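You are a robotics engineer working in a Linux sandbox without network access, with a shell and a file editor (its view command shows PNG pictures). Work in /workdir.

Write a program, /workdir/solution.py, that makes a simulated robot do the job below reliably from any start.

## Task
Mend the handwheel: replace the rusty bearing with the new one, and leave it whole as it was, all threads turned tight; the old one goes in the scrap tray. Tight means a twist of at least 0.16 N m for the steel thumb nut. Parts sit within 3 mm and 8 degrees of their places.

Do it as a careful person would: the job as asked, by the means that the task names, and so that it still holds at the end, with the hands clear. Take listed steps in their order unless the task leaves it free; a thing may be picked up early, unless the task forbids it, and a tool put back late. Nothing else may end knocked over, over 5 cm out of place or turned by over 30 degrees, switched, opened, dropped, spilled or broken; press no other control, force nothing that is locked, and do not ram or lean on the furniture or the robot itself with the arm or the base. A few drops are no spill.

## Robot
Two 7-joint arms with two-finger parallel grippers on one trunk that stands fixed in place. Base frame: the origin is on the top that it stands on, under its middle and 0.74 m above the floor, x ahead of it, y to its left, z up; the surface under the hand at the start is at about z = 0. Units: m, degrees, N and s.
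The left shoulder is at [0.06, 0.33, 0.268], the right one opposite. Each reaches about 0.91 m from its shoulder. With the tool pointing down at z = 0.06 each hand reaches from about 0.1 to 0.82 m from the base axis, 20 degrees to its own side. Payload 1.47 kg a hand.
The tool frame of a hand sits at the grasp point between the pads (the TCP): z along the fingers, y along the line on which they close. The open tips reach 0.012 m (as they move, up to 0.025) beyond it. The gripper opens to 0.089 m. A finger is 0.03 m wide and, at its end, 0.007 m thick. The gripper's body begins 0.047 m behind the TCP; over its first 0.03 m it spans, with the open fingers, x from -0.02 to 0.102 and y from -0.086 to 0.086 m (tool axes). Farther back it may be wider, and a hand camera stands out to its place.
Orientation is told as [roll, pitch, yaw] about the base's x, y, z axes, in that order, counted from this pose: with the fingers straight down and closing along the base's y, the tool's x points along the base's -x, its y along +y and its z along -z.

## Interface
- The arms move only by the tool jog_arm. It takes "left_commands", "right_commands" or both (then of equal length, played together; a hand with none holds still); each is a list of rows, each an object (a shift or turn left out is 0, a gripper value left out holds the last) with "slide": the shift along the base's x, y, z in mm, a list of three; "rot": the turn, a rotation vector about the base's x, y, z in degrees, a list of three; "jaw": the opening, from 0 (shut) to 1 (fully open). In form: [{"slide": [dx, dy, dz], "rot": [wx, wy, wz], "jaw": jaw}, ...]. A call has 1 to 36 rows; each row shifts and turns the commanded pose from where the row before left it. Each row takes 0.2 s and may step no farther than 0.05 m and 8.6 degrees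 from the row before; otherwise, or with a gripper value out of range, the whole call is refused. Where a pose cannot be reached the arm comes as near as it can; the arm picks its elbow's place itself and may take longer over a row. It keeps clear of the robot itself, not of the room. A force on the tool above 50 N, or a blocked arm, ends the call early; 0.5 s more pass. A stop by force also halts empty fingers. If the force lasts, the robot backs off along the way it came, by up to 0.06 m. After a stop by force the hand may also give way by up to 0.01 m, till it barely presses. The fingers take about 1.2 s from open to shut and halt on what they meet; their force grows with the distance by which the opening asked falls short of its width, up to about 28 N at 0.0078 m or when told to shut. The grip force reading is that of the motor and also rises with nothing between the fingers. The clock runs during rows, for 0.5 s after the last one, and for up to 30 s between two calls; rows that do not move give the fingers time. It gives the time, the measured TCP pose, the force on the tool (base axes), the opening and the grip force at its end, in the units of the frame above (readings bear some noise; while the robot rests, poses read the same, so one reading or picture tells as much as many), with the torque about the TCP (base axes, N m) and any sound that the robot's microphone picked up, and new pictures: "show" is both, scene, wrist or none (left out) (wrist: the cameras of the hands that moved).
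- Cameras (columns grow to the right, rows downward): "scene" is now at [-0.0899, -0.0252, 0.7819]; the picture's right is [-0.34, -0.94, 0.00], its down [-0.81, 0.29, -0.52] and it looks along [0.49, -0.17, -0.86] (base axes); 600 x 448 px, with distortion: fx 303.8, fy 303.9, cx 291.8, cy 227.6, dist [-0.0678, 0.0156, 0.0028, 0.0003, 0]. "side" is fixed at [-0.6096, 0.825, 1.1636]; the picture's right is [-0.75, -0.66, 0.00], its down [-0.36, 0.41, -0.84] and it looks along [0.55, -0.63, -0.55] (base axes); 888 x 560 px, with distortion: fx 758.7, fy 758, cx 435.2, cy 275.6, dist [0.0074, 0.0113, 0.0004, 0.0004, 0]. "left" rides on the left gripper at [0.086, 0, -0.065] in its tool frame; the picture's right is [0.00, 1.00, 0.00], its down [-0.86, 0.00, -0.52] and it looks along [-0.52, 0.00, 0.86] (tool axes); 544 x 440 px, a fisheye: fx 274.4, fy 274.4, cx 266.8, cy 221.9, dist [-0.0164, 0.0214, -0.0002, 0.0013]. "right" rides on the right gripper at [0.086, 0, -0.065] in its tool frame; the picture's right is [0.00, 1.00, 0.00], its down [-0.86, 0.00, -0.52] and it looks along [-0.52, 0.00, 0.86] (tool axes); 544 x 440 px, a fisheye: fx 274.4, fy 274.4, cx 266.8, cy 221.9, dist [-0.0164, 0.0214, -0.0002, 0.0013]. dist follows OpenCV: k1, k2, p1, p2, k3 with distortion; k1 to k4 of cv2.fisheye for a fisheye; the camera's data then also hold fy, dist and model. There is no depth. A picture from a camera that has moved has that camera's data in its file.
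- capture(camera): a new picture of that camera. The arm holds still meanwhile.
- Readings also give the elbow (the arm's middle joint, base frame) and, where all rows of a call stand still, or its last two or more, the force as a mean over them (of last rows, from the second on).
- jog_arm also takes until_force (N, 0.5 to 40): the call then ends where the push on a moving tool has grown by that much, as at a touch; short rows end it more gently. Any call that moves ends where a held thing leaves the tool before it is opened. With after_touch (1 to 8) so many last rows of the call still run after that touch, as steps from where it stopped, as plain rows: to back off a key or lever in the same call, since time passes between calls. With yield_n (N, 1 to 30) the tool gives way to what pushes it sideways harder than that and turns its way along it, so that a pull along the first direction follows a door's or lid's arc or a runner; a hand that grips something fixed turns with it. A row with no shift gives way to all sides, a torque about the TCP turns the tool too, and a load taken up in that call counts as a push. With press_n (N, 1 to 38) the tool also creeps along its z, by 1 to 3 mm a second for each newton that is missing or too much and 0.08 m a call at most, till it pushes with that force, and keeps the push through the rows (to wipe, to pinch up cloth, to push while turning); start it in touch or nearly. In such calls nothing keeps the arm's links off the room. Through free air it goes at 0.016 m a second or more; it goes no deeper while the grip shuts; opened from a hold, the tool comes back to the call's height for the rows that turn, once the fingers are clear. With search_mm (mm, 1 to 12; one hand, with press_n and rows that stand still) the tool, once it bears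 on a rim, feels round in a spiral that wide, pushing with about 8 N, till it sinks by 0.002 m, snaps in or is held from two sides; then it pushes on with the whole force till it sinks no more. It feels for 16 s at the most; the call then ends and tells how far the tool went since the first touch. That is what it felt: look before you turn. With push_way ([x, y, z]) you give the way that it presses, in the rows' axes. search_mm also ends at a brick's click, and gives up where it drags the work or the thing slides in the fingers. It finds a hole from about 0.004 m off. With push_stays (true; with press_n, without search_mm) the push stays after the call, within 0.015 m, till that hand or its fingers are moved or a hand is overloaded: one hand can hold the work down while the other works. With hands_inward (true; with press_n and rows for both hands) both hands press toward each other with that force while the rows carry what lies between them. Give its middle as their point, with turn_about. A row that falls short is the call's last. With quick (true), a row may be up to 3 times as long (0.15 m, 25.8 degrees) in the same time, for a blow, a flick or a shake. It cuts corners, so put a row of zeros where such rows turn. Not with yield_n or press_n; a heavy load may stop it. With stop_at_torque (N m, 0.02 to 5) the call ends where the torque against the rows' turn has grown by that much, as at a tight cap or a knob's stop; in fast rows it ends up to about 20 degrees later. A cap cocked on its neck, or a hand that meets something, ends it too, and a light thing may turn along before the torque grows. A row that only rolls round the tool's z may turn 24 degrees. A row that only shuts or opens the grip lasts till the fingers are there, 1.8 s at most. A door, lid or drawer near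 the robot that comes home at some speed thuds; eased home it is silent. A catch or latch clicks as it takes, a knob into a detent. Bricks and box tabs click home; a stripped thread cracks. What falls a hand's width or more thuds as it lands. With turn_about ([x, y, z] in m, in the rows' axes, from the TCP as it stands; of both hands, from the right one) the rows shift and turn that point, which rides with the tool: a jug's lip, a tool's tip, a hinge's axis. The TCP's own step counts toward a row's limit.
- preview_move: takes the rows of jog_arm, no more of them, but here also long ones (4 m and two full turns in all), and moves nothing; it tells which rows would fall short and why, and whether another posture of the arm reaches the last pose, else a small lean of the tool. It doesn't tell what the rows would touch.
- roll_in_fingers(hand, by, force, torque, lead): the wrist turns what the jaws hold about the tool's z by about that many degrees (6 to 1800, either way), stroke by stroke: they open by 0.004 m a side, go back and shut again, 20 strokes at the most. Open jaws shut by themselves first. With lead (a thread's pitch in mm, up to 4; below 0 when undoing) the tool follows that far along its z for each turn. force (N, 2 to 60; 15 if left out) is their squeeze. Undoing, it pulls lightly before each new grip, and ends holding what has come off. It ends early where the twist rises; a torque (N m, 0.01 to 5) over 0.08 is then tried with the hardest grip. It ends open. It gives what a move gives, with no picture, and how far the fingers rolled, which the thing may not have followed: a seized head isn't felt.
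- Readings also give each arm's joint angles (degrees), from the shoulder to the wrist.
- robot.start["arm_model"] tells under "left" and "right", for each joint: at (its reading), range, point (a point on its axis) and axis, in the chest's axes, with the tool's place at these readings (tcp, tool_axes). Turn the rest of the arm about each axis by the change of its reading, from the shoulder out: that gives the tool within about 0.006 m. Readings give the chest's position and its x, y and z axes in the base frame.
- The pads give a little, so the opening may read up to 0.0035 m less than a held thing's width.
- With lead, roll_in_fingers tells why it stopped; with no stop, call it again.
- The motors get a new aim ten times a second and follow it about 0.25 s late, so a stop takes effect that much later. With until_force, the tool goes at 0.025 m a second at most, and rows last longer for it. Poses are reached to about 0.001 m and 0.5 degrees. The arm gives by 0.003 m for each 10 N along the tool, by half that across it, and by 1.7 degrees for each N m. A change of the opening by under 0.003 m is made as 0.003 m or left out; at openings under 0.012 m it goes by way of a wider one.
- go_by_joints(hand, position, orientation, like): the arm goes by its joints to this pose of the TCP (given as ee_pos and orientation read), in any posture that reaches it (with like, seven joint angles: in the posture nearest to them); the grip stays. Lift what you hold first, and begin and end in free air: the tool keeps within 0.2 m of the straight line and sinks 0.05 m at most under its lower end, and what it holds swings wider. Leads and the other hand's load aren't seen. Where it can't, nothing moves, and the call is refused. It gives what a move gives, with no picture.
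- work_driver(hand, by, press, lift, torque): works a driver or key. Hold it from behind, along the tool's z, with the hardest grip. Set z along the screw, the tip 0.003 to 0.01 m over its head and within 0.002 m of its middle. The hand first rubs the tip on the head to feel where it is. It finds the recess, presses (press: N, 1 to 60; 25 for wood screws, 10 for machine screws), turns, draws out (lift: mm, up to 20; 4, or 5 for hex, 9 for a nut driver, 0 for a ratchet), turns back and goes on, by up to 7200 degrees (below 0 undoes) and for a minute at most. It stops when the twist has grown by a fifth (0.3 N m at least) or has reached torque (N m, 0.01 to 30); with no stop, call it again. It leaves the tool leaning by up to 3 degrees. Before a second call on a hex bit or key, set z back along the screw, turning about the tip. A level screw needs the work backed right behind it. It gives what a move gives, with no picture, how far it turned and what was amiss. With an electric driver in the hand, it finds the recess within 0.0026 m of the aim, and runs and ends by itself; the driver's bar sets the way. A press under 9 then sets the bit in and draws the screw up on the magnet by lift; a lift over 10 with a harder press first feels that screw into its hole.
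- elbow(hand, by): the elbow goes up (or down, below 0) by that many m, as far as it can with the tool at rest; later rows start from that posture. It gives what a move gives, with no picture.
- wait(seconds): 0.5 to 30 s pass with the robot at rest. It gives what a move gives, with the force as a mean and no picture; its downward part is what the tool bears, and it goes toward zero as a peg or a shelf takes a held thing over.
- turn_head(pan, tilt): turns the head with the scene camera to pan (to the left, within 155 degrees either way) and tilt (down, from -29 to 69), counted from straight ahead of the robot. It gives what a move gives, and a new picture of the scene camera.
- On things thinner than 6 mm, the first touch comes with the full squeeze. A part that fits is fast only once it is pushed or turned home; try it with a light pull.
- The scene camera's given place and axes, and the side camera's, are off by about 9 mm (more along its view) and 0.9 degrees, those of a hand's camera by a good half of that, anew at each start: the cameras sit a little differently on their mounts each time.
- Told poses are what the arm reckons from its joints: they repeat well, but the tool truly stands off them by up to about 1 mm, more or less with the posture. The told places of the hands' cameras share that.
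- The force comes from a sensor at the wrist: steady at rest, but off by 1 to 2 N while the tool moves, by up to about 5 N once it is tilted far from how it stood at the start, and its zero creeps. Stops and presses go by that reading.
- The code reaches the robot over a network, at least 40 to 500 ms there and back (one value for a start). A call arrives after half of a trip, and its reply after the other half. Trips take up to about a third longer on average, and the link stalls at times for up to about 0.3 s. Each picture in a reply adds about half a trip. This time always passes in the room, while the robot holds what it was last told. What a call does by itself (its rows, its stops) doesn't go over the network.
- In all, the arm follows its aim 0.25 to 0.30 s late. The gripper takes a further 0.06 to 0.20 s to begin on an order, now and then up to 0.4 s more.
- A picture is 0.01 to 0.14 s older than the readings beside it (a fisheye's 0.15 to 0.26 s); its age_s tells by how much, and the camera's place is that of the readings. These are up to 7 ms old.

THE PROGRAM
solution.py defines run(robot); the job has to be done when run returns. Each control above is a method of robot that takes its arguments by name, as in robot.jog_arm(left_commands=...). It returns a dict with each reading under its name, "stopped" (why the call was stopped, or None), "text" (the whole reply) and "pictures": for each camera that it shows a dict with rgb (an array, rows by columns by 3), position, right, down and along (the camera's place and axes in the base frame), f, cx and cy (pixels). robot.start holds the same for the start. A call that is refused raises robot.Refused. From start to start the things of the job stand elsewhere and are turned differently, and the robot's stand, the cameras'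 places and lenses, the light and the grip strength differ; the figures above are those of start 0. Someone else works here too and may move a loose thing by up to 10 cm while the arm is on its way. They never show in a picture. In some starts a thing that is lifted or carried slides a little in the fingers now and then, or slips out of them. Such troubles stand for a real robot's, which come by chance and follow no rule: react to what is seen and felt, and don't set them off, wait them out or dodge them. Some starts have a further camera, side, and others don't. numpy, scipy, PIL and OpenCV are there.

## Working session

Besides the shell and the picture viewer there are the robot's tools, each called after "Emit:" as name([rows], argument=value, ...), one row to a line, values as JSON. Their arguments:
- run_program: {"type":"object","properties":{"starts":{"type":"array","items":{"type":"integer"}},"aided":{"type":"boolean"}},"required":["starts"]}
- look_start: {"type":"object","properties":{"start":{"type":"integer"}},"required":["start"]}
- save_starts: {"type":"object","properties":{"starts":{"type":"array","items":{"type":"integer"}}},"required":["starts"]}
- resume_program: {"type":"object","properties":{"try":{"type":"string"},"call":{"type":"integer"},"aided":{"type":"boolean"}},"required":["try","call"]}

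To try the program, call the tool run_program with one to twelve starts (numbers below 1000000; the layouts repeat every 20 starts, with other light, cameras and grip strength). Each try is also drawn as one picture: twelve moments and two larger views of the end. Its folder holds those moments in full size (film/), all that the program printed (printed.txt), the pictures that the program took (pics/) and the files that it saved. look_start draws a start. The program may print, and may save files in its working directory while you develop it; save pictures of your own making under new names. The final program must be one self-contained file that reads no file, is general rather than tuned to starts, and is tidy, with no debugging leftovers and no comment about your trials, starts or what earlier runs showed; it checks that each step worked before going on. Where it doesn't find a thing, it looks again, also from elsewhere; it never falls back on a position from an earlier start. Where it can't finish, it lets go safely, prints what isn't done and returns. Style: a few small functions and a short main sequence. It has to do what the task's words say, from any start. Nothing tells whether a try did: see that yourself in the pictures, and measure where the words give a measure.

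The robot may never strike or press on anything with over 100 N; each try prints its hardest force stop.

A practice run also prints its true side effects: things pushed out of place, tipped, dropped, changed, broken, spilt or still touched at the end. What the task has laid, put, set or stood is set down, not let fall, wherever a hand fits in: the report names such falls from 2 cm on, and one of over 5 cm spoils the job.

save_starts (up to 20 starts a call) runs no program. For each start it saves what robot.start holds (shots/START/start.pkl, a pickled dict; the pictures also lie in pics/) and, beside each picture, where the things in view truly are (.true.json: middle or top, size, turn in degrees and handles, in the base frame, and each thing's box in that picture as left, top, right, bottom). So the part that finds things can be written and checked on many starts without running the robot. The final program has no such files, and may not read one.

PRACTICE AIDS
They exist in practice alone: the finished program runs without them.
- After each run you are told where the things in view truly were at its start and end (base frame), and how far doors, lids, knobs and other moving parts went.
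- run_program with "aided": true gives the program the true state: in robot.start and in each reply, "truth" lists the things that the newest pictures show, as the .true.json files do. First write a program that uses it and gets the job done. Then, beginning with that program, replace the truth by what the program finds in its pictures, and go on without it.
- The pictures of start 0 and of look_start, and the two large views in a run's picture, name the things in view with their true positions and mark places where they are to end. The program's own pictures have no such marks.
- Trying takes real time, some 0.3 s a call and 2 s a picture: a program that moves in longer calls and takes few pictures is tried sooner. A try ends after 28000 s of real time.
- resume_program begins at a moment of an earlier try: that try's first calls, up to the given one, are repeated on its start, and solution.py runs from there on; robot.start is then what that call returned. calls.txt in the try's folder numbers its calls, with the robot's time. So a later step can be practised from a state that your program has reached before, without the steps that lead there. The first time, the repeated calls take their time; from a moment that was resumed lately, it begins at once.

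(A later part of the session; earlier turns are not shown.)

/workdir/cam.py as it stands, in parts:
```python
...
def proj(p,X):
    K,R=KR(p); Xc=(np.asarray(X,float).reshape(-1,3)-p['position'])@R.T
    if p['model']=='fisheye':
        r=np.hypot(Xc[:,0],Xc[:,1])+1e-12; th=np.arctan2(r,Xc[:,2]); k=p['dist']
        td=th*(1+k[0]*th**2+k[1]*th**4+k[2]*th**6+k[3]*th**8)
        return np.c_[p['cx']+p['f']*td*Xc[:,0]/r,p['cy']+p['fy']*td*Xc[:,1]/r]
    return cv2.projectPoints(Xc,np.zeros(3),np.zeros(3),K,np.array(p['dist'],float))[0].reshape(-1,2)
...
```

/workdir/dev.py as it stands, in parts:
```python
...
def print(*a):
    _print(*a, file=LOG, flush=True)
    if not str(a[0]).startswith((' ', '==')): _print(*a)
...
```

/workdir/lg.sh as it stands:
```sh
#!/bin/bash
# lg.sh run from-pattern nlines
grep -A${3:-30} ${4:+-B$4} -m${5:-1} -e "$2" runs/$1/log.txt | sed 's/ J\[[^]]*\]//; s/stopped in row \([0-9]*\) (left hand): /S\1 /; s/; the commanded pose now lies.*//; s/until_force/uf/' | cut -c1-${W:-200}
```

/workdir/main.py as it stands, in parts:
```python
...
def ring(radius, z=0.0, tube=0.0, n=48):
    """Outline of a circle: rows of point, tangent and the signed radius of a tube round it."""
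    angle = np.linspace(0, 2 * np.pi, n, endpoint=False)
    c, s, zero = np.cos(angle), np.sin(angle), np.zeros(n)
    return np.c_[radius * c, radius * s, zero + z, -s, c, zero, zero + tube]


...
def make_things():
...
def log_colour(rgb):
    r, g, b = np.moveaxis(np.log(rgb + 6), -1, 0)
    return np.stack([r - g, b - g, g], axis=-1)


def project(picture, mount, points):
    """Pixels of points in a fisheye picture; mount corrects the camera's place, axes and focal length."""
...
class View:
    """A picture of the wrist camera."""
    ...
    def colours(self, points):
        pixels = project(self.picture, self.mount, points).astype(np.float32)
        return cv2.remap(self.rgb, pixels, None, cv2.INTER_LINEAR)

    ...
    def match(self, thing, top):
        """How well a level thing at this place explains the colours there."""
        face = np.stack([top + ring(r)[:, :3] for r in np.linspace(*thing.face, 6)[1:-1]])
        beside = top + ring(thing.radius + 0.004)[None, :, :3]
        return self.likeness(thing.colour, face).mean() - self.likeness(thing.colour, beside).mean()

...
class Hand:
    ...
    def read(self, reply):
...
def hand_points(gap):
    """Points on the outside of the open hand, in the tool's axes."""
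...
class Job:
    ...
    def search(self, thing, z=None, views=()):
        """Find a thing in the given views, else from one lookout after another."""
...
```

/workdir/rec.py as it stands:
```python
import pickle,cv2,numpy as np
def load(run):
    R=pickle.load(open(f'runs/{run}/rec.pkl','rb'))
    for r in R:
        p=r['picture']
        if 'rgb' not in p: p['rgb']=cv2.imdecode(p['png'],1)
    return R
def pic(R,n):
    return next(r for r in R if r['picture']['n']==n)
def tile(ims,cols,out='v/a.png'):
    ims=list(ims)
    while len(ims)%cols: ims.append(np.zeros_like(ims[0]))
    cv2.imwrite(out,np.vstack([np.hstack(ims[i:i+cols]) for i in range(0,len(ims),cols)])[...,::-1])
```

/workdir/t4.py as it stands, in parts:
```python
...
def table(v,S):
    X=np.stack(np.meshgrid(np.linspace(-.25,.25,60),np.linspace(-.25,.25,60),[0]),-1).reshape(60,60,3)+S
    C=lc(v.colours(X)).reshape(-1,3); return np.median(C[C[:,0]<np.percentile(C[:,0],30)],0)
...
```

```bash
cd /workdir; cat > slips.py <<'E'
import sys,re,glob
for f in sorted(glob.glob(f'runs/{sys.argv[1]}_*/log.txt')):
    L=open(f).read().split('\n'); ctx=''
    for i,l in enumerate(L):
        if l.startswith('=='): ctx=l[3:]
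        if 'slipped out' in l:
            m=re.search(r'p(\[.*?\]) o(\[.*?\])',L[i-1]); t=next((re.search(r'TRUE.*',x).group(0) for x in L[i:i+30] if 'LOCATE' in x and 'TRUE' in x),'')
            print(f[5:-8],ctx,L[i-1].split()[0],m.group(1),m.group(2),re.search(r'row \d+|$',L[i-1]).group(0),'of',L[i-1].split()[2],'->',t)
        if 'BIG' in l or 'SLID' in l:
            print('    ',f[9:-8],re.sub(r' top .*yaw \S+| z \[.*?\]','',l).replace('  ',' ')[:150])
E
python3 slips.py 013
```

```text
013_start1 park nut #83 [0.379, -0.1299, 0.0412] [-0.1, 0.4, 124.9] row 13 of jog18 -> TRUE [0.381, -0.129, 0.009] yaw -163.0 tilt 0 z [0.0, 0.017]
     start1  GRIP wheel #149 point [35.2 0. 12.6] fit [36.5 -0.2 13.1] -0.8 SLID lean 0.4 -> 1.2 tilt 0 OFF [ 0.8 -0.1 0.5]
     start11  GRIP nut #81 point [ 0.1 0. 13.9] fit [-0.7 -0.1 14.3] 0.0 lean 0.1 -> 0.1 tilt 0 OFF [-1.1 0.4 1.7] BIG
     start11  GRIP rusty bearing #172 point [ 2.9 -0. 17.7] fit [ 2.1 -0.2 16.6] 0.0 SLID lean 30.0 -> 30.0 tilt 0 OFF [ 0.1 -0.3 -0.7]
     start12  GRIP dial #139 point [0.2 0. 5. ] fit [-0.1 0.1 10.3] 0.0 SLID lean 0.2 -> 0.2 tilt 0 OFF [-0.1 0.6 5.9] BIG
013_start12 lift rusty bearing #170 [0.1435, 0.0228, 0.1256] [-0.3, 29.5, 13.1] row 10 of jog20 -> TRUE [0.132, 0.02, 0.057] yaw -88.0 tilt 0 z [0.05, 0.064]
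013_start12 lift washer #312 [0.2794, 0.0906, 0.0995] [0.0, 0.1, 117.8] row 3 of jog8 -> TRUE [0.279, 0.091, 0.003] yaw -141.0 tilt 0 z [0.0, 0.005]
     start12  GRIP nut #359 point [-0.4 -0. 13.8] fit [-0.2 -0.4 17.1] 0.0 SLID lean 0.1 -> 0.1 tilt 1 OFF [ 0.1 -0.7 2.8] BIG
     start14  GRIP rusty bearing #174 point [ 3.1 0. 18.4] fit [ 2.3 0.2 17.3] 0.0 SLID lean 30.1 -> 30.1 tilt 0 OFF [-0.4 0.4 -0.2]
     start2  GRIP rusty bearing #173 point [ 3.  0. 18.5] fit [ 1.8 0.1 17.8] 0.0 SLID lean 29.7 -> 29.7 tilt 0 OFF [-0.8 -0.3 0.1]
     start2  GRIP nut #324 point [-0.2 -0. 14.5] fit [ 3. -0.2 11.5] 0.0 SLID lean -0.1 -> -0.1 tilt 0 OFF [ 0.7 0.1 -0.1]
     start2  GRIP nut #326 point [ 3. -0. 11.5] fit [ 2.7 0.2 12.2] 0.0 lean -0.1 -> -0.1 tilt 0 OFF [-2.2 -0.1 3.2] BIG
013_start4 lift nut #77 [0.2327, 0.1197, 0.2103] [-0.2, 0.1, -120.6] row 2 of jog2 -> TRUE [0.232, 0.12, 0.144] yaw -41.0 tilt 0 z [0.135, 0.152]
     start4  GRIP nut #97 point [ 0. -0. 13.9] fit [-0.3 -0.3 5.9] 0.0 SLID lean 0.0 -> 0.0 tilt 0 OFF [-0.9 -0.6 -6.9] BIG
     start4  GRIP wheel #133 point [35.1 -0. 13.4] fit [36.1 -0.2 16.4] -4.4 SLID lean 0.1 -> 4.5 tilt 5 OFF [1.6 0.4 4.3] BIG
013_start7 search tray #176 [0.3017, -0.0844, 0.297] [0.3, 30.2, -169.6] row 4 of jog5 -> TRUE [0.312, -0.084, 0.007] yaw 90.0 tilt 0 z [0.0, 0.014]
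013_start7 lift collar #264 [0.2406, -0.0893, 0.1773] [-0.3, 0.0, 113.5] row 6 of jog8 -> TRUE [0.23, -0.095, 0.006] yaw -116.0 tilt 0 z [0.0, 0.012]
013_start7 lift collar #288 [0.2291, -0.0932, 0.1267] [0.1, -0.2, 111.8] row 4 of jog8 -> TRUE [0.234, -0.09, 0.006] yaw -109.0 tilt 0 z [0.0, 0.012]
     start8  GRIP wheel #281 point [34.9 0. 13.2] fit [35.4 -0.1 18.1] -5.8 SLID lean 0.0 -> 5.8 tilt 5 OFF [2.5 0.1 4.1] BIG
     start9  GRIP nut #81 point [ 0.  0. 14.3] fit [ 2. -0.2 12. ] 0.0 SLID lean -0.1 -> -0.1 tilt 0 OFF [0.3 0.1 0.2]
     start9  GRIP collar #221 point [ 0.3 -0. 16.6] fit [-0.2 0.2 20.1] 0.0 SLID lean 0.1 -> 0.1 tilt 0 OFF [ 0.5 -0.1 4.4] BIG
     start9  GRIP wheel #265 point [34.8 -0. 12.7] fit [35.3 0.1 14.3] -2.1 SLID lean 0.0 -> 2.1 tilt 2 OFF [1.1 0.6 1.4]
     start9  GRIP washer #289 point [ 0.2 -0. 21. ] fit [-0.2 -0.1 19.4] 0.0 SLID lean -0.2 -> -0.2 tilt 0 OFF [ 0. -0.7 -0.9]
     start9  GRIP nut #310 point [ 0.3 -0. 14. ] fit [-1.1 -0.1 13.6] 0.0 SLID lean 0.0 -> 0.0 tilt 0 OFF [-0.6 -0.1 0.5]
```

```bash
cd /workdir && W=190; export W; grep 'LOCATE dial' runs/013_start4/log.txt | head -5 | cut -c1-170; grep 'LOCATE washer' runs/013_start7/log.txt | head -5| cut -c1-170; echo; ./lg.sh 013_start13 '== scrap' 16; echo; tail -12 runs/013_start13/log.txt | cut -c1-170; echo; grep -B8 Stopped runs/013_start14/log.txt | cut -c1-330
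```

```text
 LOCATE dial #255 [ 0.3399 -0.17    0.02  ] -> (array([ 0.3403, -0.1698,  0.02  ]), 5.3, 0.84) TRUE [0.34, -0.17, 0.01] yaw -85.0 tilt 0 z [0.0, 0.02]
 LOCATE dial #257 [ 0.3403 -0.1698  0.02  ] -> None TRUE [0.34, -0.17, 0.01] yaw -85.0 tilt 0 z [0.0, 0.02]
 LOCATE dial #257 [ 0.3425 -0.1725  0.02  ] -> None TRUE [0.34, -0.17, 0.01] yaw -85.0 tilt 0 z [0.0, 0.02]
 LOCATE dial #262 [ 0.34 -0.17  0.02] -> (array([ 0.3412, -0.1716,  0.02  ]), 5.3, 1.0) TRUE [0.34, -0.17, 0.01] yaw -85.0 tilt 0 z [0.0, 0.02]
 LOCATE dial #266 [ 0.3412 -0.1716  0.02  ] -> (array([ 0.3406, -0.1697,  0.02  ]), 5.3, 0.9) TRUE [0.34, -0.17, 0.01] yaw -85.0 tilt 0 z [0.0, 0.02]
 LOCATE washer #385 [ 0.1602 -0.0305  0.005 ] -> (array([ 0.16  , -0.0296,  0.005 ]), -23.8, 0.96) TRUE [0.161, -0.031, 0.003] yaw -120.0 tilt 0 z [0.0, 0.005]
 LOCATE washer #387 [ 0.16   -0.0296  0.005 ] -> None TRUE [0.161, -0.031, 0.003] yaw -120.0 tilt 0 z [0.0, 0.005]
 LOCATE washer #387 [ 0.1625 -0.0325  0.005 ] -> None TRUE [0.161, -0.031, 0.003] yaw -120.0 tilt 0 z [0.0, 0.005]
 LOCATE washer #392 [ 0.16  -0.03   0.005] -> (array([ 0.1601, -0.0287,  0.005 ]), -23.8, 0.95) TRUE [0.161, -0.031, 0.003] yaw -120.0 tilt 0 z [0.0, 0.005]
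 LOCATE washer #397 [ 0.1601 -0.0287  0.005 ] -> (array([ 0.1595, -0.0296,  0.005 ]), -23.8, 0.95) TRUE [0.161, -0.031, 0.003] yaw -120.0 tilt 0 z [0.0, 0.005]

== scrap rusty bearing
 PLAN rusty bearing [ 0.232 -0.182  0.024] yaw 4 swing -105 0.3s
  #170 317s jog7  p[0.3318, -0.1761, 0.2107] o[0.0, 30.2, 3.6] F[0.0, 0.1, -1.3] Mz0.00 g0.0420 
 GRIP rusty bearing #171 point [ 3.2 -0.  18.1] fit [ 2.9  0.2 17.9] 0.0  lean 30.1 -> 30.1 top [ 0.32   -0.1768  0.1966] TRUE [0.32, -0.177, 0.19] yaw -118.0 tilt 0 z [0.183, 0.197] OFF [ 0
== search tray
 LOCATE tray #171 [ 0.2325 -0.18    0.024 ] -> None TRUE [0.231, -0.184, 0.012] yaw -95.0 tilt 0 z [0.0, 0.024]
  #173 320s jog5  p[0.3317, -0.1751, 0.3098] o[-0.1, 30.0, 3.5] F[0.0, 0.1, -1.0] Mz0.00 g0.0420 
  #174 322s jog6  p[0.2001, -0.1406, 0.3098] o[0.2, 24.7, 16.8] F[0.0, -0.1, -1.2] Mz-0.01 g0.0420 
 LOCATE tray #175 [ 0.225  -0.1925  0.024 ] -> (array([ 0.2218, -0.1927,  0.024 ]), -5.9, 0.81) TRUE [0.231, -0.184, 0.012] yaw -95.0 tilt 0 z [0.0, 0.024]
 PLAN rusty bearing [ 0.2218 -0.1927  0.018 ] yaw 77 swing -30 0.9s
  #178 326s jog9  p[0.2236, -0.1817, 0.3101] o[0.1, 30.6, 77.3] F[-0.4, 0.1, -0.7] Mz0.02 g0.0420 
  #179 329s jog10  p[0.2245, -0.1805, 0.0615] o[0.0, 29.7, 77.2] F[-0.3, -0.1, -1.1] Mz0.01 g0.0420 
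  #180 334s jog18 uf=3 p[0.2252, -0.1812, 0.0321] o[0.0, 29.7, 77.3] F[-0.3, 0.1, 0.5] Mz0.04 g0.0420 S18 TOUCH
  #181 335s jog1  jaw0.054 p[0.2254, -0.1809, 0.0322] o[-0.1, 29.7, 77.3] F[1.5, -0.3, 0.2] Mz0.03 g0.0539 
  #182 337s jog7  p[0.2248, -0.1804, 0.21] o[0.0, 29.7, 77.3] F[-0.3, 0.1, 0.1] Mz0.02 g0.0543 
== search tray
 LOCATE tray #183 [ 0.2175 -0.1875  0.024 ] -> None TRUE [0.224, -0.182, 0.012] yaw -97.0 tilt 0 z [0.0, 0.024]

  #280 486s elb0 by=0.2 p[0.1202, -0.09, 0.2101] o[-0.2, -0.1, 97.9] F[-0.3, 0.2, -0.1] Mz0.00 g0.0464 J[31, -11, 49, 128, 10, 60, -8] left hand out of reach, approached 
 LOCATE washer #281 [ 0.1206 -0.0908  0.005 ] -> (array([ 0.1213, -0.0896,  0.005 ]), -68.9, 0.97) TRUE [0.121, -0.091, 0.003] yaw -159.0 tilt 0 z [0.0, 0.005]
  #282 488s jog6  p[0.1209, -0.0892, 0.0652] o[0.2, -0.2, 98.3] F[-0.6, 0.2, 0.2] Mz-0.01 g0.0464 J[32, 12, 49, 138, -15, 36, 11] 
 LOCATE washer #283 [ 0.1213 -0.0896  0.005 ] -> None TRUE [0.18, -0.067, 0.003] yaw -159.0 tilt 0 z [0.0, 0.005]
== search washer
 LOCATE washer #283 [ 0.175 -0.07   0.005] -> (array([ 0.1758, -0.0687,  0.005 ]), -68.9, 1.0) TRUE [0.18, -0.067, 0.003] yaw -159.0 tilt 0 z [0.0, 0.005]
== reach washer
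  #284 490s jog1  jaw0.046 p[0.1211, -0.0892, 0.0653] o[0.2, -0.2, 98.4] F[-0.7, 0.2, 0.2] Mz-0.01 g0.0464 J[32, 12, 49, 138, -15, 36, 11] 
Stopped: the hand finds no room for the washer. Not done: put on the washer, start the nut, tighten the nut.
== finish
  #285 491s jog1  jaw0.058 p[0.1211, -0.0893, 0.0653] o[0.3, 0.1, 98.3] F[-0.6, 0.4, 0.2] Mz0.00 g0.0583 J[32, 12, 49, 138, -15, 35, 11] 
  #286 493s jog10  p[0.1215, -0.0899, 0.3103] o[0.1, 0.0, 98.4] F[-0.3, 0.3, 0.2] Mz0.01 g0.0583 J[30, -16, 46, 115, 12, 77, -10] 

  #173 302s jog11  p[0.3071, -0.0636, 0.2105] o[-0.3, 30.0, 85.7] F[0.0, 0.1, -1.4] Mz0.01 g0.0407 J[62, -12, -10, 141, 34, 32, -68] 
 GRIP rusty bearing #174 point [ 3.1  0.  18.4] fit [ 2.3  0.2 17.3] 0.0 SLID lean 30.1 -> 30.1 top [ 0.3064 -0.0742  0.1966] TRUE [0.306, -0.075, 0.189] yaw -17.0 tilt 0 z [0.182, 0.196] OFF [-0.4  0.4 -0.2]
== search tray
 LOCATE tray #174 [ 0.3025 -0.1625  0.024 ] -> (array([ 0.3019, -0.169 ,  0.024 ]), -89.8, 0.85) TRUE [0.302, -0.17, 0.012] yaw -90.0 tilt 0 z [0.0, 0.024]
 PLAN rusty bearing [ 0.3019 -0.169   0.018 ] yaw 191 swing 75 1.5s
  #177 307s jog15  p[0.2917, -0.1709, 0.2101] o[0.3, 30.1, -169.1] F[0.2, 0.3, -1.0] Mz0.00 g0.0407 J[47, 18, 33, 104, -44, 68, 109] 
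  #178 308s jog6  p[0.2922, -0.1709, 0.163] o[0.1, 30.1, -169.0] F[0.2, 0.6, -0.9] Mz0.00 g0.0407 J[48, 21, 31, 107, -47, 63, 114] left hand out of reach, approached as far as the arm can: row 2 (row 2: the arm would meet the other arm; short by 0.012 m and 0.0 degrees)
  #179 309s jog5  p[0.292, -0.1711, 0.1635] o[0.1, 30.1, -169.1] F[0.1, 0.6, -1.2] Mz0.00 g0.0407 J[48, 21, 31, 107, -47, 64, 114] left hand out of reach, approached as far as the arm can: row 1 (row 1: the arm would meet the other arm; short by 0.025 m and 0.0 degrees)
Stopped: the hand did not get to [ 0.291 -0.171  0.062]. Not done: scrap the rusty bearing, put on the new bearing, put on the collar, put on the dial, put on the wheel, put on the washer, start the nut, tighten the nut.
```

```bash
cd /workdir && cat cam.py | head -30; python3 - <<'E'
from rec import *
from main import *
T={t.name:t for t in make_things()}
ims=[]
for run,n,nm in (('013_start4',257,'dial'),('013_start7',387,'washer'),('013_start13',171,'tray'),('013_start13',175,'tray'),('013_start13',183,'tray'),('013_start13',283,'washer')):
    R=load(run); r=next(r for r in R if r['kind']=='locate' and r['picture']['n']==n); v=View(r['picture'],r['mount']); th=T[nm]
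    top=r['top']; face=np.stack([top+ring(q)[:,:3] for q in np.linspace(*th.face,6)[1:-1]])
    c=log_colour(v.colours(face))-v.table
    print(nm,v.table.round(2),np.percentile(c.reshape(-1,3),[10,50,90],axis=0).round(2).tolist(),v.match(th,top).round(2))
    ims.append(r['picture']['rgb'])
tile(ims,3)
E
```

```text
import numpy as np, cv2, json
def load(path):
    p=json.load(open(path.replace('.png','.json'))); p={k:(np.array(v) if isinstance(v,list) else v) for k,v in p.items()}
    p['rgb']=cv2.imread(path)[:,:,::-1].copy(); return p
def KR(p):
    return np.array([[p['f'],0,p['cx']],[0,p['fy'],p['cy']],[0,0,1.]]), np.array([p['right'],p['down'],p['along']])
def proj(p,X):
    K,R=KR(p); Xc=(np.asarray(X,float).reshape(-1,3)-p['position'])@R.T
    if p['model']=='fisheye':
        r=np.hypot(Xc[:,0],Xc[:,1])+1e-12; th=np.arctan2(r,Xc[:,2]); k=p['dist']
        td=th*(1+k[0]*th**2+k[1]*th**4+k[2]*th**6+k[3]*th**8)
        return np.c_[p['cx']+p['f']*td*Xc[:,0]/r,p['cy']+p['fy']*td*Xc[:,1]/r]
    return cv2.projectPoints(Xc,np.zeros(3),np.zeros(3),K,np.array(p['dist'],float))[0].reshape(-1,2)
def rays(p,uv):
    K,R=KR(p); uv=np.asarray(uv,float).reshape(-1,1,2)
    f=cv2.fisheye.undistortPoints if p['model']=='fisheye' else cv2.undistortPoints
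    n=f(uv,K,np.array(p['dist'],float)).reshape(-1,2)
    return np.c_[n,np.ones(len(n))]@R
def back(p,uv,z):
    d=rays(p,uv); return p['position']+d*((z-p['position'][2])/d[:,2])[:,None]
def ortho(p,x0,x1,y0,y1,z,res):
    xs=np.arange(x1,x0,-res); ys=np.arange(y1,y0,-res)
    X,Y=np.meshgrid(xs,ys,indexing='ij')
    uv=proj(p,np.c_[X.ravel(),Y.ravel(),np.full(X.size,z)]).reshape(*X.shape,2).astype(np.float32)
    return cv2.remap(p['rgb'],uv[...,0],uv[...,1],cv2.INTER_CUBIC)
dial [-0.25 -0.22  4.25] [[0.21, 0.19, 1.08], [0.21, 0.19, 1.15], [0.21, 0.19, 1.2]] 0.63
washer [-0.24 -0.14  4.58] [[0.23, -0.51, 0.99], [0.24, -0.25, 0.99], [0.24, -0.01, 0.99]] 0.02
tray [-0.2  -0.23  4.29] [[0.46, -0.86, 0.1], [0.47, -0.77, 0.36], [0.48, -0.62, 0.49]] 0.59
tray [-0.2  -0.22  4.32] [[0.46, -1.0, 0.03], [0.47, -0.86, 0.26], [0.48, -0.7, 0.37]] 0.82
tray [-0.2  -0.23  4.31] [[0.46, -0.93, -0.35], [0.47, -0.81, 0.16], [0.49, -0.66, 0.33]] 0.66
washer [-0.18 -0.21  4.47] [[0.01, -0.01, -0.2], [0.02, 0.0, -0.18], [0.02, 0.01, -0.15]] 0.0
```

View /workdir/v/a.png

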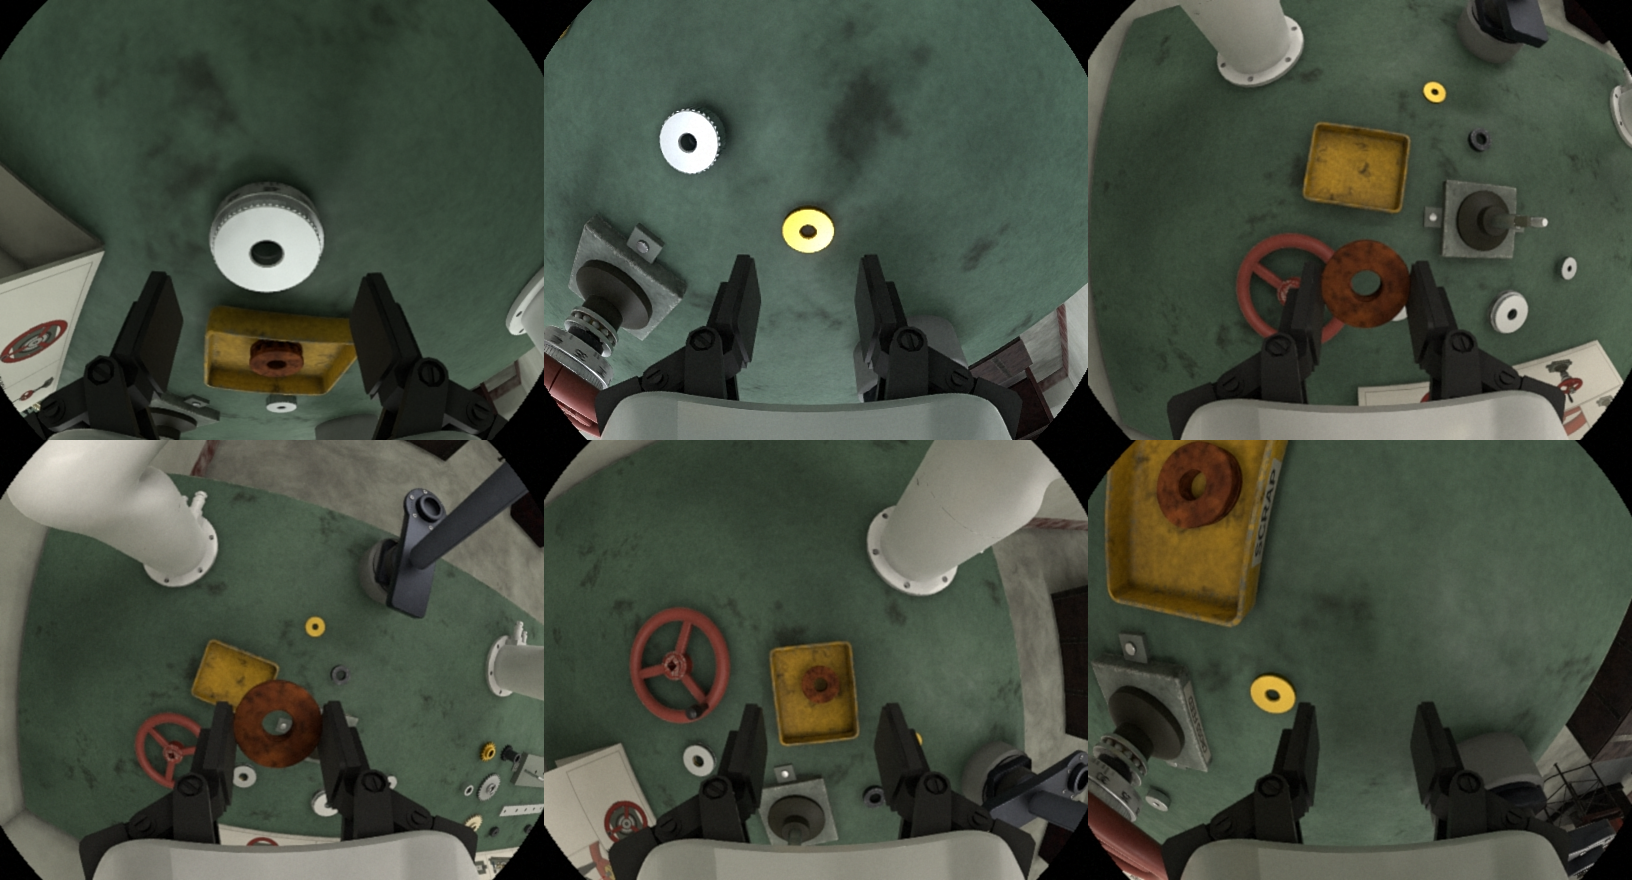

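```bash
cd /workdir && cat > ds.py <<'E'
# dataset of looks with truth
from rec import *
from main import *
import glob,os
NAMES={'steel thumb nut':'nut','brass washer':'washer','red handwheel':'wheel','graduated dial':'dial','black collar':'collar','scrap tray':'tray','rusty bearing':'rusty bearing','new bearing':'new bearing'}
def looks(runs):
    for run in runs:
        R=load(run); mount=[r for r in R if r['kind']=='look'][-1]['mount']
        for r in R:
            if r['kind']=='look': r['mount']=mount; r['run']=run; yield r
def truths(r,T):
    for t in r['picture']['truth'] or []:
        if t['name'] in NAMES and 'centre' in t:
            th=T[NAMES[t['name']]]; top=np.array(t['centre'],float)
            top[2]=t['foot_top_z'][1] if th.name!='wheel' else t['foot_top_z'][0]+0.0168
            yield th,top,t
def runs(pat): return sorted(os.path.basename(os.path.dirname(f)) for p in pat.split() for f in glob.glob(f'runs/{p}*/rec.pkl'))
E
cat > t10.py <<'E'
from ds import *
T={t.name:t for t in make_things()}; C={}; tb=[]
for r in looks(runs('012 013')):
    v=View(r['picture'],r['mount']); tb.append(v.table)
    for th,top,t in truths(r,T):
        if t['foot_top_z'][0]>0.01 and th.name!='wheel' or t['tilt']>3 or t['foot_top_z'][0]>0.1: continue
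        px=project(r['picture'],r['mount'],top)
        if not(60<px[0]<484 and 30<px[1]<245): continue
        face=np.stack([top+ring(q)[:,:3] for q in np.linspace(*th.face,6)[1:-1]])
        c=(log_colour(v.colours(face))-v.table).reshape(-1,3)
        C.setdefault(th.name,[]).append((np.median(c,axis=0),c,r['run'],r['picture']['n']))
pickle.dump(C,open('v/col.pkl','wb'))
np.set_printoptions(precision=2,suppress=True,linewidth=200)
print('table',np.percentile(tb,[0,5,50,95,100],axis=0).T)
for k,v in C.items():
    m=np.array([q[0] for q in v]); print(k,len(m)); print(np.percentile(m,[0,2,5,10,50,90,95,98,100],axis=0).T)
im=np.zeros((600,1200,3),np.uint8)
for (k,v),col in zip(sorted(C.items()),[(128,128,128),(255,255,255),(0,255,255),(255,128,255),(200,90,0),(255,170,0),(255,255,0),(255,0,0)]):
    for m,c,_,_ in v:
        cv2.circle(im,(int(150+m[0]*300),int(150-m[1]*300)),1,col,-1); cv2.circle(im,(int(900+m[2]*200),int(150-m[1]*300)),1,col,-1)
    print(k,col)
im[150,::4]=255; im[::4,150]=255; im[::4,900]=255
cv2.imwrite('v/a.png',im[...,::-1])
E
python3 t10.py
```

```text
table [[-0.28 -0.27 -0.22 -0.12 -0.11]
 [-0.24 -0.23 -0.18 -0.14 -0.12]
 [ 4.    4.12  4.4   4.58  4.77]]
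new bearing 197
[[ 0.18  0.19  0.19  0.19  0.2   0.23  0.58  0.75  0.85]
 [ 0.05  0.07  0.09  0.12  0.15  0.17  0.17  0.19  0.2 ]
 [-1.06 -0.28 -0.09  0.26  0.64  0.95  1.04  1.11  1.22]]
wheel 295
[[ 0.71  0.73  0.75  0.77  0.81  0.85  0.86  0.87  0.89]
 [ 0.04  0.05  0.05  0.05  0.06  0.07  0.08  0.08  0.09]
 [-0.49 -0.39 -0.37 -0.34 -0.24 -0.15 -0.11 -0.09 -0.03]]
tray 269
[[ 0.45  0.45  0.46  0.46  0.48  0.49  0.49  0.68  0.88]
 [-1.18 -1.12 -1.11 -1.1  -0.95 -0.74 -0.68 -0.41  0.04]
 [-0.35 -0.21  0.01  0.07  0.23  0.35  0.39  0.43  0.49]]
nut 251
[[ 0.19  0.19  0.19  0.19  0.2   0.23  0.72  0.9   0.94]
 [ 0.01  0.04  0.08  0.13  0.15  0.17  0.18  0.18  0.18]
 [-1.8  -0.46 -0.21  0.49  0.78  1.02  1.06  1.14  1.2 ]]
washer 225
[[ 0.2   0.24  0.26  0.33  0.39  0.41  0.43  0.9   0.94]
 [-0.83 -0.81 -0.79 -0.78 -0.71 -0.51 -0.33  0.05  0.07]
 [-0.57 -0.3   0.32  0.36  0.64  0.96  1.06  1.1   1.12]]
dial 124
[[0.19 0.19 0.19 0.2  0.21 0.22 0.23 0.24 0.25]
 [0.13 0.13 0.14 0.14 0.16 0.17 0.18 0.18 0.18]
 [0.64 0.66 0.7  0.73 0.91 1.05 1.07 1.08 1.11]]
rusty bearing 144
[[ 0.77  0.77  0.77  0.78  0.79  0.81  0.82  0.83  0.91]
 [-0.44 -0.42 -0.41 -0.4  -0.37 -0.33 -0.32 -0.29  0.05]
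 [-0.61 -0.58 -0.56 -0.52 -0.44 -0.35 -0.34 -0.31 -0.27]]
collar 81
[[ 0.03  0.16  0.17  0.17  0.19  0.2   0.2   0.21  0.21]
 [ 0.02  0.17  0.17  0.17  0.19  0.21  0.21  0.21  0.22]
 [-0.6  -0.42 -0.41 -0.39 -0.16  0.05  0.13  0.17  0.34]]
collar (128, 128, 128)
dial (255, 255, 255)
new bearing (0, 255, 255)
nut (255, 128, 255)
rusty bearing (200, 90, 0)
tray (255, 170, 0)
washer (255, 255, 0)
wheel (255, 0, 0)
```

View /workdir/v/a.png

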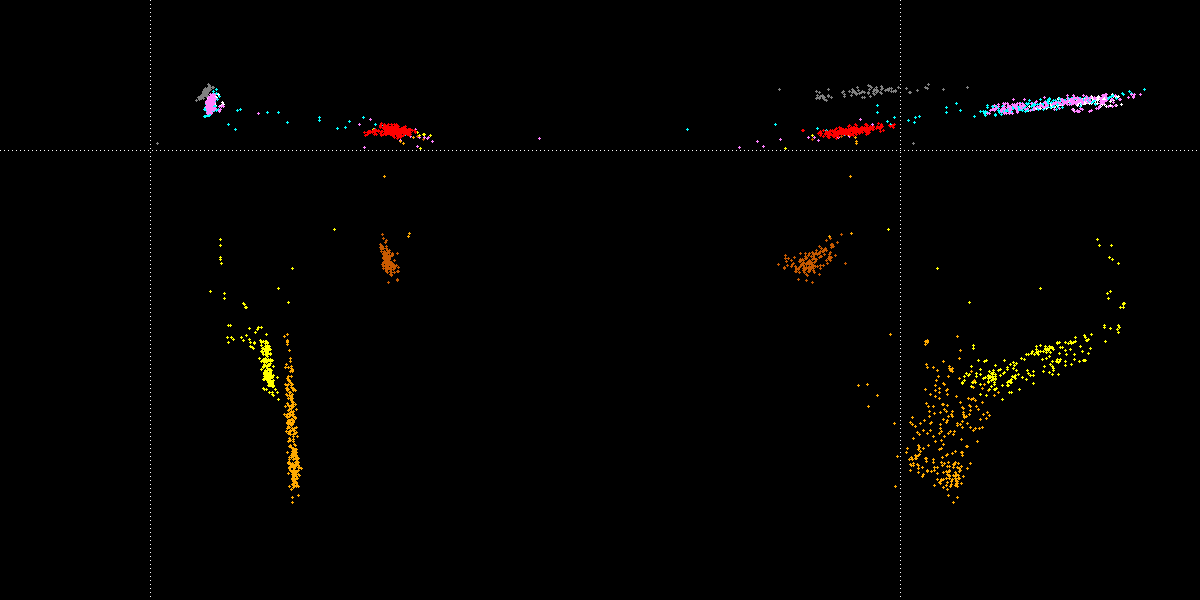

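```bash
cd /workdir && python3 - <<'E'
import pickle,numpy as np,cv2,os
from cam import *
from main import *
from rec import tile
ims=[]
for s,c,h in ((12,'side','left'),(3,'scene','left'),(0,'side','left'),(0,'side','right'),(5,'side','left'),(7,'side','right')):
    f=f'shots/{s}/pics/000_{c}.png'
    if not os.path.exists(f): continue
    p=load(f); st=pickle.load(open(f'shots/{s}/start.pkl','rb'))
    A=Rotation.from_euler('xyz',st[h+'_orientation'],degrees=True).as_matrix()*[-1,1,-1]; P=np.array(st[h+'_ee_pos'])
    c0=proj(p,P+A@[0.02,0,-0.08])[0]; d=np.linalg.norm(P-p['position']); k=1500*d/p['f']
    M=np.array([[k,0,200-k*c0[0]],[0,k,250-k*c0[1]]]); im=cv2.warpAffine(p['rgb'],M,(400,500),flags=cv2.INTER_CUBIC)
    for q in proj(p,P+hand_points(0.089)@A.T): cv2.circle(im,tuple(np.round(M@[*q,1]).astype(int)),2,(255,0,0),-1)
    ims.append(im)
tile(ims,4)
E
```

```text
(no output)
```

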